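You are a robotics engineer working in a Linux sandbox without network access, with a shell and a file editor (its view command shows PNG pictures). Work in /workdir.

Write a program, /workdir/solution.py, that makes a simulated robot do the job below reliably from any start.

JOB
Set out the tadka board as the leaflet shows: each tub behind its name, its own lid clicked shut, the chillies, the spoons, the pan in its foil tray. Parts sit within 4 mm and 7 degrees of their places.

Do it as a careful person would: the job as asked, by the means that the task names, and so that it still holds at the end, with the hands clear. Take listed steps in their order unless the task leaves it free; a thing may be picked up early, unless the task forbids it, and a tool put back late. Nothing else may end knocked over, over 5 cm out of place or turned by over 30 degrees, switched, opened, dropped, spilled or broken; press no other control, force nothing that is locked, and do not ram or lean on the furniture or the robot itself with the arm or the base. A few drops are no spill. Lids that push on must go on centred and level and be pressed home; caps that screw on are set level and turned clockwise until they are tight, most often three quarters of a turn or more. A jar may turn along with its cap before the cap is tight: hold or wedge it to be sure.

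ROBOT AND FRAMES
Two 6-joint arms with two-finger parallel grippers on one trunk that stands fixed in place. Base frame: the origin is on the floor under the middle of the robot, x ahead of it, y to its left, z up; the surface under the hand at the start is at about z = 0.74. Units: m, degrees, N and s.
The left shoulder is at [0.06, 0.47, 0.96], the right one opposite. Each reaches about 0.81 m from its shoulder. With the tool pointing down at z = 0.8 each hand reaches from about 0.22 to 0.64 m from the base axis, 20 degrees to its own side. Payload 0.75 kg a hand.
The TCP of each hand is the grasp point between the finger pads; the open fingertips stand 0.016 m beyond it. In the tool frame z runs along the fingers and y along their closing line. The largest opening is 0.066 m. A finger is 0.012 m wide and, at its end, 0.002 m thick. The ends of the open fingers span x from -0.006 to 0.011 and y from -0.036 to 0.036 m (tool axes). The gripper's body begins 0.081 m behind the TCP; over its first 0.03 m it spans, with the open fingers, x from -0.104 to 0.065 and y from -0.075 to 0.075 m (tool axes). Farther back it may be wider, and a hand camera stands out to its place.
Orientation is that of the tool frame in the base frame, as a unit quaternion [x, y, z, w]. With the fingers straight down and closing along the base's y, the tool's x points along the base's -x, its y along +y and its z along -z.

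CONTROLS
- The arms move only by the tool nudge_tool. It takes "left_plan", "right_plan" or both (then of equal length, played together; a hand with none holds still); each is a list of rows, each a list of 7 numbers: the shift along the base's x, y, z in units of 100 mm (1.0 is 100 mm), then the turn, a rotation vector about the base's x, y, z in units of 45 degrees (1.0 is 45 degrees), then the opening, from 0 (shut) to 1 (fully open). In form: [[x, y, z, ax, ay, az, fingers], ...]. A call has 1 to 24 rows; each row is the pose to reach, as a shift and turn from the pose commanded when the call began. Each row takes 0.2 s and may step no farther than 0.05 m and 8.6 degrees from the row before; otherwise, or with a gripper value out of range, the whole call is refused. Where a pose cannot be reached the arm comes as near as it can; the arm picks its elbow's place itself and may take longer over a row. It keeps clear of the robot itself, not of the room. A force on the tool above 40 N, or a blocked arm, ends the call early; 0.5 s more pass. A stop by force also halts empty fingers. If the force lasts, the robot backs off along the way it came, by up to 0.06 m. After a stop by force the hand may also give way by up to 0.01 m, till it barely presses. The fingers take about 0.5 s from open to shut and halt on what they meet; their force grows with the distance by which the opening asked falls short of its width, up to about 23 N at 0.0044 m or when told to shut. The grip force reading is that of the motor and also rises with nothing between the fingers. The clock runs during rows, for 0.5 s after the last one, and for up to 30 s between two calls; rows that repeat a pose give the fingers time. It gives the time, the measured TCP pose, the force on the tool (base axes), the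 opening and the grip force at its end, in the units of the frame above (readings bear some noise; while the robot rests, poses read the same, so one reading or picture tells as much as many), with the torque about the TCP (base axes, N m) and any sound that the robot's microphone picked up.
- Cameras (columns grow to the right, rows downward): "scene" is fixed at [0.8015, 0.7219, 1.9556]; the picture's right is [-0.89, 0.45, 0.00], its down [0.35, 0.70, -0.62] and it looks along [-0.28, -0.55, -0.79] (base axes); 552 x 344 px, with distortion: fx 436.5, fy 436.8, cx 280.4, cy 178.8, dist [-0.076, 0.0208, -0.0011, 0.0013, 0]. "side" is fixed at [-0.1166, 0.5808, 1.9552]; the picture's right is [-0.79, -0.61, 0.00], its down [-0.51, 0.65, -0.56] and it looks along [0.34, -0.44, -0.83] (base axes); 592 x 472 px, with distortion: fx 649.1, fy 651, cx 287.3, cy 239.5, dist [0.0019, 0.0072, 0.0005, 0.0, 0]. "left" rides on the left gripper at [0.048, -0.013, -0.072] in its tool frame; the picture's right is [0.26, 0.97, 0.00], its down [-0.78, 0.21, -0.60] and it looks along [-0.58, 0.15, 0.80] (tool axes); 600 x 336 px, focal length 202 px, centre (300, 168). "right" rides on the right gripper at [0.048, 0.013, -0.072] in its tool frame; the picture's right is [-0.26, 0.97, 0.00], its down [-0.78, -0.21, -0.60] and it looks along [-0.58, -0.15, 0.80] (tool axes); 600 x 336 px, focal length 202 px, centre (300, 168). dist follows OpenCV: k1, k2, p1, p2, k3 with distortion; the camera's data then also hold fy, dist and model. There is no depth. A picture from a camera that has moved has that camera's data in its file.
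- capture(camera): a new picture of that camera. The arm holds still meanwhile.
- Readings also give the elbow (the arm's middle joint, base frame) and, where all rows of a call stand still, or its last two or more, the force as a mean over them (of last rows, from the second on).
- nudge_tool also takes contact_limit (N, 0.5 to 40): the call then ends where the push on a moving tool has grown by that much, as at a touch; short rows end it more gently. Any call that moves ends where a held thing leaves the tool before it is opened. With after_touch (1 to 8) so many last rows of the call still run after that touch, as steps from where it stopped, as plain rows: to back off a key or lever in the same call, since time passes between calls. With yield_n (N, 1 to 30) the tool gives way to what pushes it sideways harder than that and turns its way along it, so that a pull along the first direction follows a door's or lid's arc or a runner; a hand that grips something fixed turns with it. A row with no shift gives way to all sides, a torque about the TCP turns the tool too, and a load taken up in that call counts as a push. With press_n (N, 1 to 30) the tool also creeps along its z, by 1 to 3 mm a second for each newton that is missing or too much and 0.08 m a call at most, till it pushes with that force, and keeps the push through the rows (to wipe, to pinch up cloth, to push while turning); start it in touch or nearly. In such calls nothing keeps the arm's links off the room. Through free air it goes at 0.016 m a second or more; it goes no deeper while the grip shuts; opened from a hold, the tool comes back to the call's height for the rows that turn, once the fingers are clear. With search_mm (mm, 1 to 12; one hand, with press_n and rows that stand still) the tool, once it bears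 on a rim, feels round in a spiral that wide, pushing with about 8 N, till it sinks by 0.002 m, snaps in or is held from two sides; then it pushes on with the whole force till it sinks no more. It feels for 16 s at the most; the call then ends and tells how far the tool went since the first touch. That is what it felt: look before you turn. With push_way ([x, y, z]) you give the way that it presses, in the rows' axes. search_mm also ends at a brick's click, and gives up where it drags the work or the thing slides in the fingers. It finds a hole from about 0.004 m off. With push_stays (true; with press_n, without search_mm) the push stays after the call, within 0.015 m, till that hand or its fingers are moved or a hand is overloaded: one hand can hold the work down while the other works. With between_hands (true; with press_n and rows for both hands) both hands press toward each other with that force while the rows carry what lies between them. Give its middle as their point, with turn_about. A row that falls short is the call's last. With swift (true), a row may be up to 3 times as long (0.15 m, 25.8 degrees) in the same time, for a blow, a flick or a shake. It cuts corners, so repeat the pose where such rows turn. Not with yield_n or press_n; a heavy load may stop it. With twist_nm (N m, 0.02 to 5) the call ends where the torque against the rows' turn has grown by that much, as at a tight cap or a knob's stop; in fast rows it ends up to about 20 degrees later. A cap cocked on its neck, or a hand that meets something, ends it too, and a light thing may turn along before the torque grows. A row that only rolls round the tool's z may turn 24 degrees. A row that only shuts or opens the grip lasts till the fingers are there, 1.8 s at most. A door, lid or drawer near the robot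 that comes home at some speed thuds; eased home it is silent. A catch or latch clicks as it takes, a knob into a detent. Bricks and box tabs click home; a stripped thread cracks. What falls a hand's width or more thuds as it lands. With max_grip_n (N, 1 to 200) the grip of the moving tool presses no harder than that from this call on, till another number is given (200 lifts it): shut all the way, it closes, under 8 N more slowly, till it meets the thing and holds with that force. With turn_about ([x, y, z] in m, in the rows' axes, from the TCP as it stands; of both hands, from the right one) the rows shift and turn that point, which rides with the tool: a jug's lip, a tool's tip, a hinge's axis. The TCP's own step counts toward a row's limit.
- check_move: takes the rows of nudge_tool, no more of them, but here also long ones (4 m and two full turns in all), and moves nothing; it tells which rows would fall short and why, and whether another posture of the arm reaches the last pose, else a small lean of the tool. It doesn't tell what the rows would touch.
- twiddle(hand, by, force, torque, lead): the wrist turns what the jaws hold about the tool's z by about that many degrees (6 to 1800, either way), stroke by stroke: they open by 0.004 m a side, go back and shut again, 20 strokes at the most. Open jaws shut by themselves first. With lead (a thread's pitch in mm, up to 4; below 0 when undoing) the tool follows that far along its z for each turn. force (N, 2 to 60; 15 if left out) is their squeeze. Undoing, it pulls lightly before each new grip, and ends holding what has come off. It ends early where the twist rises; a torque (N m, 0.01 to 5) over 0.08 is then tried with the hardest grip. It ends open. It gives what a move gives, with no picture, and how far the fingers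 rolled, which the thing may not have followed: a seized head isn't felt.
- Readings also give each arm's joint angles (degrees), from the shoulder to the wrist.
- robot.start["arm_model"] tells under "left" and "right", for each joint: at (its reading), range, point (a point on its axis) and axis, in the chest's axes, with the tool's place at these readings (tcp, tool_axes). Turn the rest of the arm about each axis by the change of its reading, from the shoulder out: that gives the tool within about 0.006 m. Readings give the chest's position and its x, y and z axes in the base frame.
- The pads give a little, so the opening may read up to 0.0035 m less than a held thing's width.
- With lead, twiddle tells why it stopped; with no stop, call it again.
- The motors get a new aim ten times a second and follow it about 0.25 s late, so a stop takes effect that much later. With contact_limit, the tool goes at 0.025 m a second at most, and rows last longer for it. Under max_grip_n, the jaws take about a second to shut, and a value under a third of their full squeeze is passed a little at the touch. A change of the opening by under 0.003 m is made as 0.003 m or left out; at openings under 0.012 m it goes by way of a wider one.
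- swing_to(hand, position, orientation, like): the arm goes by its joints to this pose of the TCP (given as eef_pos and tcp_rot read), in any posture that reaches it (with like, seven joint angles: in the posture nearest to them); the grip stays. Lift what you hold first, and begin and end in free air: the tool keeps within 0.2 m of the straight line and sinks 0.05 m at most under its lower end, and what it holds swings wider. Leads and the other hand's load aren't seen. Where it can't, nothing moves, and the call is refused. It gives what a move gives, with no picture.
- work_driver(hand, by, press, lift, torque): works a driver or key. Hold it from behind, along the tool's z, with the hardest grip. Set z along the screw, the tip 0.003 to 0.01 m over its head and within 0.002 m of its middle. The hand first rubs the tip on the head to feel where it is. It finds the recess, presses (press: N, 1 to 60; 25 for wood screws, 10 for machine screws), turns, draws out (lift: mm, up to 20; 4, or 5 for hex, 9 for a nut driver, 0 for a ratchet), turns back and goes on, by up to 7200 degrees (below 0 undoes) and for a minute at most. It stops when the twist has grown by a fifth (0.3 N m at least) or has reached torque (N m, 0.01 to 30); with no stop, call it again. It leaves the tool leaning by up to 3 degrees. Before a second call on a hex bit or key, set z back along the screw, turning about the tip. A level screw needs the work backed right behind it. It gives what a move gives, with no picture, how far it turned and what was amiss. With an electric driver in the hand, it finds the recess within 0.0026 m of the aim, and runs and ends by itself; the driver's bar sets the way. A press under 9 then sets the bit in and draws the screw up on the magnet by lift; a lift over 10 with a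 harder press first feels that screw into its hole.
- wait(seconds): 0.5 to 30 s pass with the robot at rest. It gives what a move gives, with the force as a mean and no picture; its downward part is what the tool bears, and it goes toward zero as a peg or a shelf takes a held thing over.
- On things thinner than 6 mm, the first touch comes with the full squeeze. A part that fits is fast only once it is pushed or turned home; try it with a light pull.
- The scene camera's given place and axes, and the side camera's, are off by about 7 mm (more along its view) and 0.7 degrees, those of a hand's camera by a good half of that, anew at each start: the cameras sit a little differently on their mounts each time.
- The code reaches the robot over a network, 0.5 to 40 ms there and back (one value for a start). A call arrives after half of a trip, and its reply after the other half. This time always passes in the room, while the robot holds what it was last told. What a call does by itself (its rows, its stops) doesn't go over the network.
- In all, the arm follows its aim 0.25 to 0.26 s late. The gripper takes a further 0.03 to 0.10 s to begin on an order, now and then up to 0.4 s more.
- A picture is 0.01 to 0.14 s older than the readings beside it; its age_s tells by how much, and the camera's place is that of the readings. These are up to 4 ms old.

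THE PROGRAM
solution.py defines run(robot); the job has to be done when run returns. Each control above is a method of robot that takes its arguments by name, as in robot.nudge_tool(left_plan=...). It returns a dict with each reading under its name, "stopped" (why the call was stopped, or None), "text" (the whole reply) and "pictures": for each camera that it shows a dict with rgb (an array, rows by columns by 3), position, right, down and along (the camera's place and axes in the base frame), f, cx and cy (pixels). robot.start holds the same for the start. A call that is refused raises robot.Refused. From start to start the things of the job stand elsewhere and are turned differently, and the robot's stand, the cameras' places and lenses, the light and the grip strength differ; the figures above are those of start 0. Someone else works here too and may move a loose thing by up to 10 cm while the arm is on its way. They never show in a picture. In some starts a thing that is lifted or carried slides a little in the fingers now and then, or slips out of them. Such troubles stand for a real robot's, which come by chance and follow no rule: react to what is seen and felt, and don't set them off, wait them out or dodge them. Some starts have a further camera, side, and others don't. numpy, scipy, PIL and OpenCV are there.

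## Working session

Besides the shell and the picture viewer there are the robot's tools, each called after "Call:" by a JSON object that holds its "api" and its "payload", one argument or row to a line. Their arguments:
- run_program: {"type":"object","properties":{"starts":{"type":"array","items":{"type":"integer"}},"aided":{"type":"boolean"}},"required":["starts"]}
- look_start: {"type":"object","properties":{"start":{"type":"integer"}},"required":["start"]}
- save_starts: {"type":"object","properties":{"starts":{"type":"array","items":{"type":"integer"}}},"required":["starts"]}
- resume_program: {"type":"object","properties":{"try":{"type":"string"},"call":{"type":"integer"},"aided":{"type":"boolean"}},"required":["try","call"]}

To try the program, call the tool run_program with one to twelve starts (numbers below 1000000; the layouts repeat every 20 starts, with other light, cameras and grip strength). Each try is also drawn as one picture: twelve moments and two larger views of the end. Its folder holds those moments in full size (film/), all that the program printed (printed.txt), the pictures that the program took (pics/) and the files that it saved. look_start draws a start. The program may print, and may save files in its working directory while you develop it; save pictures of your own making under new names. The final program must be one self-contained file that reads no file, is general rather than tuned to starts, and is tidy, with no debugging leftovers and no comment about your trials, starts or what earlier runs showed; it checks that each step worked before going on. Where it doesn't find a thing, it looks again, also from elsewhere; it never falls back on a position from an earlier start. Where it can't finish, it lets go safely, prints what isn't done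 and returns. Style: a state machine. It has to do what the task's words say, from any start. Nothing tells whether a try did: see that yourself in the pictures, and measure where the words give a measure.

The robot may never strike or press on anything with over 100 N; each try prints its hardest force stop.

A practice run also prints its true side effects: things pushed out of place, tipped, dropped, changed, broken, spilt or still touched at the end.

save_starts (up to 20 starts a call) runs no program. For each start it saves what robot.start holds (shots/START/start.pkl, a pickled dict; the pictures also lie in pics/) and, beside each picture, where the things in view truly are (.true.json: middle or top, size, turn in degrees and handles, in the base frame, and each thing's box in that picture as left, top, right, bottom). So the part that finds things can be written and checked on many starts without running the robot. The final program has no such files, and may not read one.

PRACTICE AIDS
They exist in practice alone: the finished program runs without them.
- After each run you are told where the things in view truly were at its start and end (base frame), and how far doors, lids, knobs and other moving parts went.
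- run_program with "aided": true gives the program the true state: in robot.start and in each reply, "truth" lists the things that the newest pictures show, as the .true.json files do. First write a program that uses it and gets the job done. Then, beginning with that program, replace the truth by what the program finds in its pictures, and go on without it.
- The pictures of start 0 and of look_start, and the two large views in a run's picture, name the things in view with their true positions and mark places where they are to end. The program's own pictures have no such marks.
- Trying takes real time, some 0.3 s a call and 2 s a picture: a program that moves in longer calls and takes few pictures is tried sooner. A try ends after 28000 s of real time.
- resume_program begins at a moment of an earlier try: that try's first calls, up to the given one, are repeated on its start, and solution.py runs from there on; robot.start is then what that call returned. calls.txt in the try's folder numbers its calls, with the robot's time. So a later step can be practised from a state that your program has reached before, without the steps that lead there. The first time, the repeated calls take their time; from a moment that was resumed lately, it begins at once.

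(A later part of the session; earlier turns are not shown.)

```bash
cd /workdir/dev; python3 - <<'E'
from ed import sub
sub('26_','''    grasps = (pinches((0, 0, 53), [90], (36, 40, 45, 55, 65), 40, 4)
              + pinches((0, 0, 66), [90], (37, 45, 55, 65, 80, 95, 110, 125), 40, 4, 0.15))''',
'''    grasps = (pinches((0, 0, 47), [90], (31, 33), 45, 2, 0.3) + pinches((0, 0, 53), [90], (37, 41, 45, 55, 65), 45, 4)
              + pinches((0, 0, 66), [90], (47, 55, 65, 80, 95, 110, 125), 45, 4, 0.15))''')
sub('26_','"""Its hollow faces -y. It is taken by the edges of its handle."""','"""Its hollow faces -y. It is taken by the edges of its handle, with the fingers leaning clear of its bowl."""')
sub('26_','''    girth, gape, squeeze = 10 * MM, 19 * MM, 30.0
''','''    girth, gape, squeeze = 10 * MM, 19 * MM, 30.0
    girth_range = 1.7 * MM
''')
sub('26_','''    socket = HOLE_DEPTH                         # how deep it goes into its place
''','''    girth_range = 9 * MM                        # by how much that width differs in a sound grasp
    socket = HOLE_DEPTH                         # how deep it goes into its place
    stuck_above = 5.5 * MM                      # from what height above its place it counts as not in
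''')
sub('26_','''    socket, drop = 9.5 * MM, -1 * MM
    tolerance = 3.8 * MM
''','''    socket, stuck_above, drop = 9.5 * MM, 3.8 * MM, -1 * MM
''')
sub('26_','''        return self.miss(board)[0] < 12 * MM if self.shut else super().sits(board, strict)''',
'''        """Till it is shut it has some play on its tub."""
        sideways, upward, tilt = self.miss(board)
        return sideways < 12 * MM if self.shut else sideways < 4.8 * MM and abs(upward) < 4 * MM and tilt < 8 * DEG''')
sub('26_','socket, drop = TRAY_TOP - TRAY_FLOOR, 1.5 * MM','socket, drop = TRAY_TOP - TRAY_FLOOR + 1 * MM, 3.5 * MM')

sub('45_','''    def note(self, thing, place, views):
        """Records a fitted place; a tub's turn comes from its label, a standing spoon's from its holder."""
        if isinstance(thing, Tub):
            blinds = self.blinds(thing)
            turn = thing.label_turn(place, views_of(thing, place, views, blinds, 8), blinds)
            place = place @ pose(rotation=rot_z(turn))
            if self.on_board(place):
                self.lids[self.tubs.index(thing)].goal[:2, 3] = (inverse(self.board.place) @ place)[:2, 3]
''','''    def by_label(self, tub, place, views):
        blinds = self.blinds(tub)
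        return place @ pose(rotation=rot_z(tub.label_turn(place, views_of(tub, place, views, blinds, 8), blinds)))

    def note(self, thing, place, views):
        """Records a fitted place; a tub's turn comes from its label, a standing spoon's from its holder."""
        if isinstance(thing, Tub):
            place = self.by_label(thing, place, views)
            if self.on_board(place):
                self.lids[self.tubs.index(thing)].goal[:2, 3] = (inverse(self.board.place) @ place)[:2, 3]
        elif isinstance(thing, Lid) and thing.shut:
            tub = thing.base
            under = shifted(tub.place, (place[:3, 3] - tub.place[:3, 3]) * (1, 1, 0))
            turned = self.by_label(tub, under, views)
            tub.place = turned if tub.legible else under
''')

sub('30_','''    def set_opening(self''','''    def swing_home(self):
        """Goes back by its joints to where it stood at first."""
        home = {name: self.robot.start[f"{self.hand}_{reading}"] for name, reading in
                (("position", "eef_pos"), ("orientation", "tcp_rot"), ("like", "joint angles"))}
        self.read(self.robot.swing_to(hand=self.hand, **home))
        self.servo.lose_track(self.q)

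    def set_opening(self''')

sub('60_','''    COAX = "work''','''    ALIGN = "turn a shut tub till its label faces the front"
    COAX = "work''')
sub('60_','''    FINISH = "take''','''    UNTANGLE = "swing the arms out of a posture that they can't leave otherwise"
    FINISH = "take''')
sub('60_','''        only_shifted = ''','''        if state is State.RECOVER:
            return State.UNTANGLE
        only_shifted = ''')
sub('60_','''        arm = min(self.arms, key=lambda arm: norm(point - shoulder(arm.hand))) if self.transfer is None else self.transfer.arm
        self.take_turn(arm)
''','''        arm = self.viewer(point)
        self.take_turn(arm)
''')
sub('60_','''    def look_at(self, point''','''    def viewer(self, point):
        """The arm that is at work, or else the nearer one."""
        return self.transfer.arm if self.transfer else min(self.arms, key=lambda arm: norm(point - shoulder(arm.hand)))

    def look_at(self, point''')
sub('60_','as near this heading as the nearer hand can have it: a list of one or none','as near this heading as it can be had: a list of one or none')
sub('60_','''    def overview(self):
        """For a part too large to be seen whole from where it is taken, two views from farther off."""
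        point = apply(self.part.place, 0.02 * UP)
        outward = math.atan2(*(point - shoulder(self.transfer.arm.hand))[1::-1])
        return [view for side in (-1, 1) if self.part.large
                for view in self.look_at(point, outward + side * 45 * DEG, 0.19, (20, 30, 5))]
''','''    def side_views(self, part):
        """Views of the whole part from two sides."""
        point, distance = (apply(part.place, 0.02 * UP), 0.19) if part.large else (part.centre, 0.17)
        outward = math.atan2(*(point - shoulder(self.viewer(point).hand))[1::-1])
        return [view for side in (-1, 1) for view in self.look_at(point, outward + side * 45 * DEG, distance, (20, 30, 5))]
''')
sub('60_','''        arm.set_opening(gape, rows=2)
        self.held = None
''','''        """Opens the fingers, but not so far that they wedge between other things, and draws them back."""
        arm.set_opening(gape, rows=2)
        self.held = None
        if arm.width < gape - 4 * MM:
            arm.set_opening(max(0.0, arm.width - 3 * MM))
''')
sub('60_','''    def still_there(self, part, views):
        """Tells whether a part is as it was left; in doubt it is looked at from closer by."""
        left_at = part.place
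        for turns in ((), (-25, 25), (0, 50, -50)):
            views = [view for turn in turns for view in self.look_at(
                part.centre, yaw_of(self.scene.board.place) + (90 + turn) * DEG, 0.17, (30, 45, 15))] or views
            part.place = left_at
            found = self.scene.refit(part, views)
            if found and part.sits(self.scene.board.place, strict=False):
                return True
        if not found:
            part.lose()
        return False
''','''    def examine(self, part, views, second_look=True):
        """Fits a part where it was left, with more views if it seems gone or amiss; tells whether it is there."""
        scene, left_at, was_in_place = self.scene, part.place, self.in_place(part)
        found = scene.refit(part, views)
        if second_look and (not found or was_in_place and not self.in_place(part)):
            part.place = left_at
            views = self.side_views(part)[::-1] + views
            found = scene.refit(part, views)
        if not found:
            part.lose()
            return False
        tub = part.base if isinstance(part, Lid) and part.shut else part
        if isinstance(tub, Tub) and not tub.legible and scene.on_board(tub.place):
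            scene.refit(part, self.look_at(tub.centre, yaw_of(tub.place) + math.pi / 2, 0.15, (30, 40, 20)) + views)
        return True

    def label_askew(self, part):
        """By how much the tub under a shut lid has to be turned back; 0 if it stands well enough."""
        if not (isinstance(part, Lid) and part.shut and self.tries[part, State.ALIGN] < 4):
            return 0.0
        turn = wrap(yaw_of(self.scene.board.place) - yaw_of(part.base.place))
        return turn * (abs(turn) > 4.5 * DEG)

    def reach_round(self, arm, tool, gape):
        arm.set_opening(gape)
        arm.move(backed(tool, 0.022), tool, stride=0.015, free=False)
        blocked = (inverse(tool) @ arm.tool)[2, 3] < -5 * MM
        if blocked or not (arm.settle(tool, 1.6 * MM, 2 * MM, 2) or arm.settle(tool, 3 * MM, 3.5 * MM, 1)):
            raise Setback("the fingers did not get round it")

    def lift(self, tool):
        """Lifts the held part a little; a spoon that sticks in its slot is put back."""
        arm, before = self.transfer.arm, self.transfer.arm.tool
        with contextlib.suppress(Slip):
            arm.move(raised(tool, 0.02), stride=0.012, free=False)
        rise, pull = arm.tool[2, 3] - before[2, 3], -arm.reply[arm.hand + "_contact_force"][2]
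        if isinstance(self.part, Spoon) and rise < 13 * MM and pull > 5.5:
            with contextlib.suppress(Slip):
                arm.move(before, stride=0.008, free=False)
            self.held = None
            raise Setback("it sticks in its slot")
''')
sub('60_','''        views = self.overview()
        self.take_turn(arm)''','''        views = self.side_views(part) if part.large else []
        self.take_turn(arm)''')
sub('60_','''        arm.set_opening(part.gape)
        arm.move(backed(tool, 0.022), tool, stride=0.015, free=False)
        blocked = (inverse(tool) @ arm.tool)[2, 3] < -5 * MM
        if blocked or not (arm.settle(tool, 1.6 * MM, 2 * MM, 2) or arm.settle(tool, 3 * MM, 3.5 * MM, 1)):
            raise Setback("the fingers did not get round it")
        part.take(arm)''','''        self.reach_round(arm, tool, part.gape)
        part.take(arm)''')
sub('60_','''        if not self.holds():
            raise Setback("the fingers missed it")''','''        if not self.holds() or abs(arm.width - part.girth) > part.girth_range:
            raise Setback("the fingers missed it")''')
sub('60_','''        arm.move(raised(tool, 0.02), stride=0.012, free=False)
        return State.CARRY''','''        self.lift(tool)
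        return State.CARRY''')
sub('60_','''            if self.lower(nudge) < 5.5 * MM:
''','''            if self.lower(nudge) < part.stuck_above:
                if isinstance(part, Chilli):
                    arm.settle(self.way_in(nudge)[-1], 1.2 * MM, 1.2 * MM, 2)
''')
sub('60_','''    def coax(self):''','''    def align(self):
        lid, turn = self.part, self.label_askew(self.part)
        self.tries[lid, State.ALIGN] += 1
        scores = Planner(self.scene, self.arms, lid).eases(lid.place) * lid.liking
        if not scores.any():
            raise Setback("the fingers can't get at it")
        hand, grasp = np.unravel_index(scores.argmax(), scores.shape)
        arm = self.transfer.arm = self.arms[hand]
        self.take_turn(arm)
        self.travel(arm, backed(lid.place @ lid.tools[grasp], STANDOFF))
        self.look(arm)
        self.reach_round(arm, lid.place @ lid.tools[grasp], lid.gape)
        lid.take(arm)
        arm.move(spun(arm.tool, turn, lid.centre), stride=0.005, free=False)
        self.let_go(arm, lid.gape)
        lid.base.place = lid.base.place @ pose(rotation=rot_z(turn))
        return State.CHECK

    def coax(self):''')
sub('60_','''        views = self.overview() + views
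        if not scene.refit(part, views):
            part.lose()
            return State.CHOOSE
        if isinstance(part, Tub) and not part.legible and scene.on_board(part.place):
            scene.refit(part, views + self.look_at(part.centre, yaw_of(part.place) + math.pi / 2, 0.15, (30, 40, 20)))
''','''        views = (self.side_views(part) if part.large else []) + views
        if not self.examine(part, views, second_look=not part.large):
            return State.CHOOSE
''')
sub('60_','''        part.done = True
        return State.CHOOSE
''','''        if self.label_askew(part):
            return State.ALIGN
        part.done = True
        return State.CHOOSE
''')
sub('60_','''        covered = [part.base for part in scene.parts if part.done]
        for part in scene.parts:
            if part.done and part not in covered and not self.still_there(part, views):
                part.done, self.tries[part] = False, 3
''','''        covered = [part.base for part in scene.parts if part.done]
        for part in scene.parts:
            if part.done and part not in covered:
                self.tries[part] = 3
                part.done = self.examine(part, views) and self.in_place(part) and not self.label_askew(part)
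''')
sub('60_','''    def finish(self):''','''    def untangle(self):
        for arm in self.arms:
            if arm.tool[2, 3] < 0.95:
                with contextlib.suppress(Setback):
                    arm.send([raised(arm.servo.aim, 0.1)])
                arm.swing_home()
        return State.RECOVER

    def finish(self):''')
E
cat > b_label.py <<'E'
"""label turn under shut lids from the INSPECT views against the truth"""
from util import *
import re
for s in (66,55,70,49,61,47,52):
    run=f'074_start{s}'; R,L,F=rec(run); txt=open(glob.glob(f'/workdir/runs/{run}*/log.txt')[0]).read(); c=int(re.search(r'INSPECT +#(\d+)',txt).group(1))
    S=pickle.load(open(glob.glob(f'/workdir/runs/{run}*/snap.pkl')[0],'rb')); k=max(i for i,x in enumerate(S) if x[0]<=c); j=snap(run,k); sc=j.scene
    ns=[n for n,r in enumerate(R,1) if r['call']>c][:4]; vs=[vw(run,n) for n in ns]; T={}
    for n in ns:
        for t in L[R[n-1]['call']][2].get('truth') or []: T[t['name']]=t
    b=[t for n,t in T.items() if 'board' in n][0]; out=[]; sc.board_moved(R[ns[-1]-1]['board'])
    for lid in sc.lids:
        t=[t for n,t in T.items() if n.startswith(SPICES[lid.base.colour]) and 'tub' in n]; lid.paint=lid.base.paint
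        ok=sc.refit(lid,vs); e=wrap(yaw_of(lid.base.place)-yaw_of(sc.board.place))/DEG
        out.append(f"{lid.name[:3]} {'ok' if ok else 'NO'} {'L' if lid.base.legible else '-'} {e:.0f}/{t[0]['yaw']-b['yaw'] if t else 99:.0f}")
    print(s,' | '.join(out))
E
python3 b_label.py; python3 p10.py 074_start55 074_start47 074_start61 074_start74
```

```text
66 yel ok - 1/-2 | gre ok - 0/0 | red ok - -0/1 | bla ok - 1/-1 | whi ok - 0/-2 | blu ok - -0/1
55 yel ok - 2/8 | gre ok - 0/0 | red ok - 2/0 | bla ok - -0/-1 | whi ok - 1/-1 | blu ok - 1/1
70 yel ok - -2/-4 | gre ok - -0/0 | red ok - 1/0 | bla ok - -1/-3 | whi ok - 1/-2 | blu ok - 1/1
49 yel ok - 2/-1 | gre ok - -1/-3 | red ok - -0/1 | bla ok - -0/-1 | whi ok - 1/-2 | blu ok - 1/1
61 yel ok - 2/0 | gre ok - -0/1 | red ok - 0/1 | bla ok - 2/-11 | whi ok - -0/-1 | blu ok L 6/4
47 yel ok - 4/2 | gre ok - 0/1 | red ok - 1/1 | bla ok - 2/0 | whi ok - 0/-2 | blu ok - -1/1
52 yel ok - 3/1 | gre ok - -0/1 | red ok - 1/2 | bla ok - 0/0 | whi ok - -0/0 | blu ok - 4/5
074_start55 [0.5  0.03] -86 -> [0.41 0.  ] -90 room 7
    074_start55 ['m:l30', 's:l54', 'l:l26', 'l:l18', 'large spoon x2 1s']
    074_start47 ['m:l54', 's:l54', 'l:l53']
074_start61 [0.48 0.03] -87 -> [0.4 0. ] -90 room 6
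    074_start61 ['m:l30', 's:l54', 'l:l35']
074_start74 [0.44 0.03] -2 -> [0.35 0.01] -2 room 8
    074_start74 ['m:l44', 's:l40', 'l:l43', 'foil tray x1 19s']
```

```bash
cd /workdir/dev; cat > b_label2.py <<'E'
from util import *
import re
run='074_start61'; R,L,F=rec(run); txt=open(glob.glob(f'/workdir/runs/{run}*/log.txt')[0]).read(); c=int(re.search(r'INSPECT +#(\d+)',txt).group(1))
S=pickle.load(open(glob.glob(f'/workdir/runs/{run}*/snap.pkl')[0],'rb')); k=max(i for i,x in enumerate(S) if x[0]<=c); j=snap(run,k); sc=j.scene
ns=[n for n,r in enumerate(R,1) if r['call']>c][:4]; vs=[vw(run,n) for n in ns]; sc.board_moved(R[ns[-1]-1]['board'])
for lid in sc.lids:
    sc.refit(lid,vs); t=lid.base; print(t.name,[ (round(s.max(),2),s.argmax()) for s in (t.label_scores(t.place,v,sc.blinds(t)) for v in vs)])
sheet('p',[upright(canvas(v,1.3,.8)) for v in vs[:2]],2)
E
python3 b_label2.py | sed 's/np.float64//g; s/np.int64//g'
```

```text
ghee tub [((1.35), (359)), ((6.94), (357)), ((0.03), (222)), ((12.98), (3))]
hing tub [((2.2), (2)), ((10.51), (0)), ((0.0), (0)), ((8.85), (2))]
cumin tub [((6.19), (1)), ((15.62), (0)), ((0.0), (0)), ((5.61), (2))]
mustard tub [((3.6), (346)), ((6.86), (346)), ((2.97), (348)), ((0.01), (323))]
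garlic tub [((3.3), (0)), ((0.0), (0)), ((3.79), (0)), ((0.0), (0))]
turmeric tub [((4.02), (359)), ((0.0), (0)), ((1.69), (2)), ((0.0), (0))]
```

View /workdir/view/p.png

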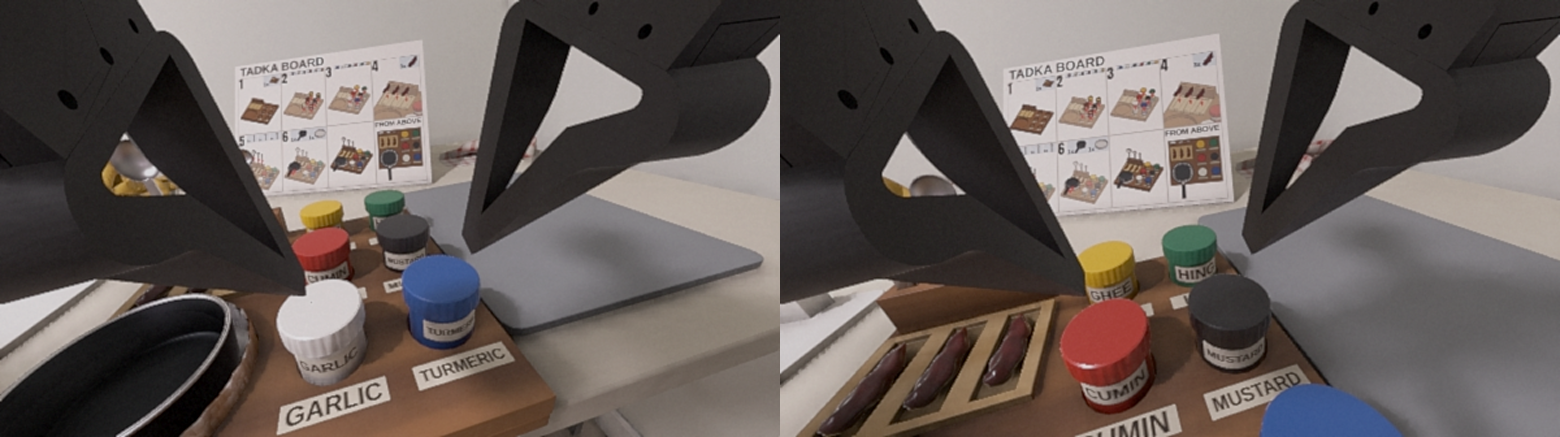

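```bash
cd /workdir/dev; python3 - <<'E'
from ed import sub
sub('45_','''        blinds = self.blinds(tub)
        return place @ pose(rotation=rot_z(tub.label_turn(place, views_of(tub, place, views, blinds, 8), blinds)))''',
'''        turn = tub.label_turn(place, views_of(tub, place, views, [], 10), self.blinds(tub))
        return place @ pose(rotation=rot_z(turn))''')
E
python3 b_label.py; cat > b_survey.py <<'E'
"""b_survey.py RUN...: redo a run's search offline and compare with the truth"""
from util import *
for run in sys.argv[1:]:
    R,L,F=rec(run); j=snap(run,0); S=pickle.load(open(glob.glob(f'/workdir/runs/{run}*/snap.pkl')[0],'rb')); n=S[0][1]; cal=j.calibration
    vs=[vw(run,k,cal) for k in range(1,n+1)]; sc=Scene(cal); sc.board.place=j.scene.board.place; t0=time.time(); sc.search_all(vs); out=[]
    for a,b in zip(sc.parts,j.scene.parts):
        if a.place is None: out.append(a.name+' MISSING'); continue
        olds=[c for c in j.scene.parts if type(c) is type(a) and (c.name==a.name or isinstance(a,Chilli)) and c.place is not None]
        d=min((twist_between(c.place,a.place) for c in olds),key=lambda d:norm(d[3:]))
        if norm(d[3:])>2*MM or norm(d[:3])>4*DEG: out.append(f'{a.name} {norm(d[3:])/MM:.1f}mm {norm(d[:3])/DEG:.0f}d')
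    print(run,f'{time.time()-t0:.0f}s',out)
E
(python3 b_survey.py 074_start66 074_start55 074_start70 074_start49 & python3 b_survey.py 074_start61 074_start47 074_start52 074_start74; wait)
```

```text
66 yel ok L 0/-2 | gre ok L 0/0 | red ok L -1/1 | bla ok L -3/-1 | whi ok L -1/-2 | blu ok L -0/1
55 yel ok L 8/8 | gre ok L -1/0 | red ok L -2/0 | bla ok L -0/-1 | whi ok L -0/-1 | blu ok L 1/1
70 yel ok L -1/-4 | gre ok L -0/0 | red ok L -2/0 | bla ok L -4/-3 | whi ok L -1/-2 | blu ok L 1/1
49 yel ok L 0/-1 | gre ok L -3/-3 | red ok L -0/1 | bla ok L -2/-1 | whi ok L -1/-2 | blu ok L 1/1
61 yel ok L 4/0 | gre ok L 1/1 | red ok L 0/1 | bla ok L -12/-11 | whi ok L -0/-1 | blu ok L 6/4
47 yel ok L 3/2 | gre ok L 1/1 | red ok L -1/1 | bla ok L 0/0 | whi ok L 0/-2 | blu ok L -1/1
52 yel ok L 2/1 | gre ok L 1/1 | red ok L -0/2 | bla ok L 0/0 | whi ok L 1/0 | blu ok L 3/5
074_start61 33s ['turmeric tub 0.0mm 28d']
074_start47 30s []
074_start52 31s []
074_start74 29s []
074_start66 33s []
074_start55 42s []
074_start70 28s []
074_start49 29s []
```

```bash
cd /workdir; cat >> dev/trace.py <<'E'
_PRINTED=[]
def print(*a):
    _PRINTED.append(a)
    if len(_PRINTED)<5 or not str(a[0]).startswith('Setback'): builtins.print(*(str(x).replace('Setback on trying to ','')[-150:] if str(x).startswith('Setback') else x for x in a))
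def _examine(s,b,r,part,*a,**k):
    if b is not None and isinstance(part,Lid) and part.shut: _log(f"  label {wrap(yaw_of(part.base.place)-yaw_of(s.scene.board.place))/DEG:.1f} {part.base.legible}")
_wrap(Job,'examine',_examine)
E
grep -n "_MAX" dev/*.py exp/truthlog.py exp/common.py | cut -c1-170; python3 dev/build.py dev/trace.py exp/truthlog.py; echo "_MAX=1400" >> solution.py; python3 -c "import ast;ast.parse(open('solution.py').read())"; python3 -m pyflakes solution.py 2>/dev/null | head
```

```text
dev/harness.py:11:            if len(s.log)>globals().get('_MAX',2500): raise RuntimeError('too many calls')
```

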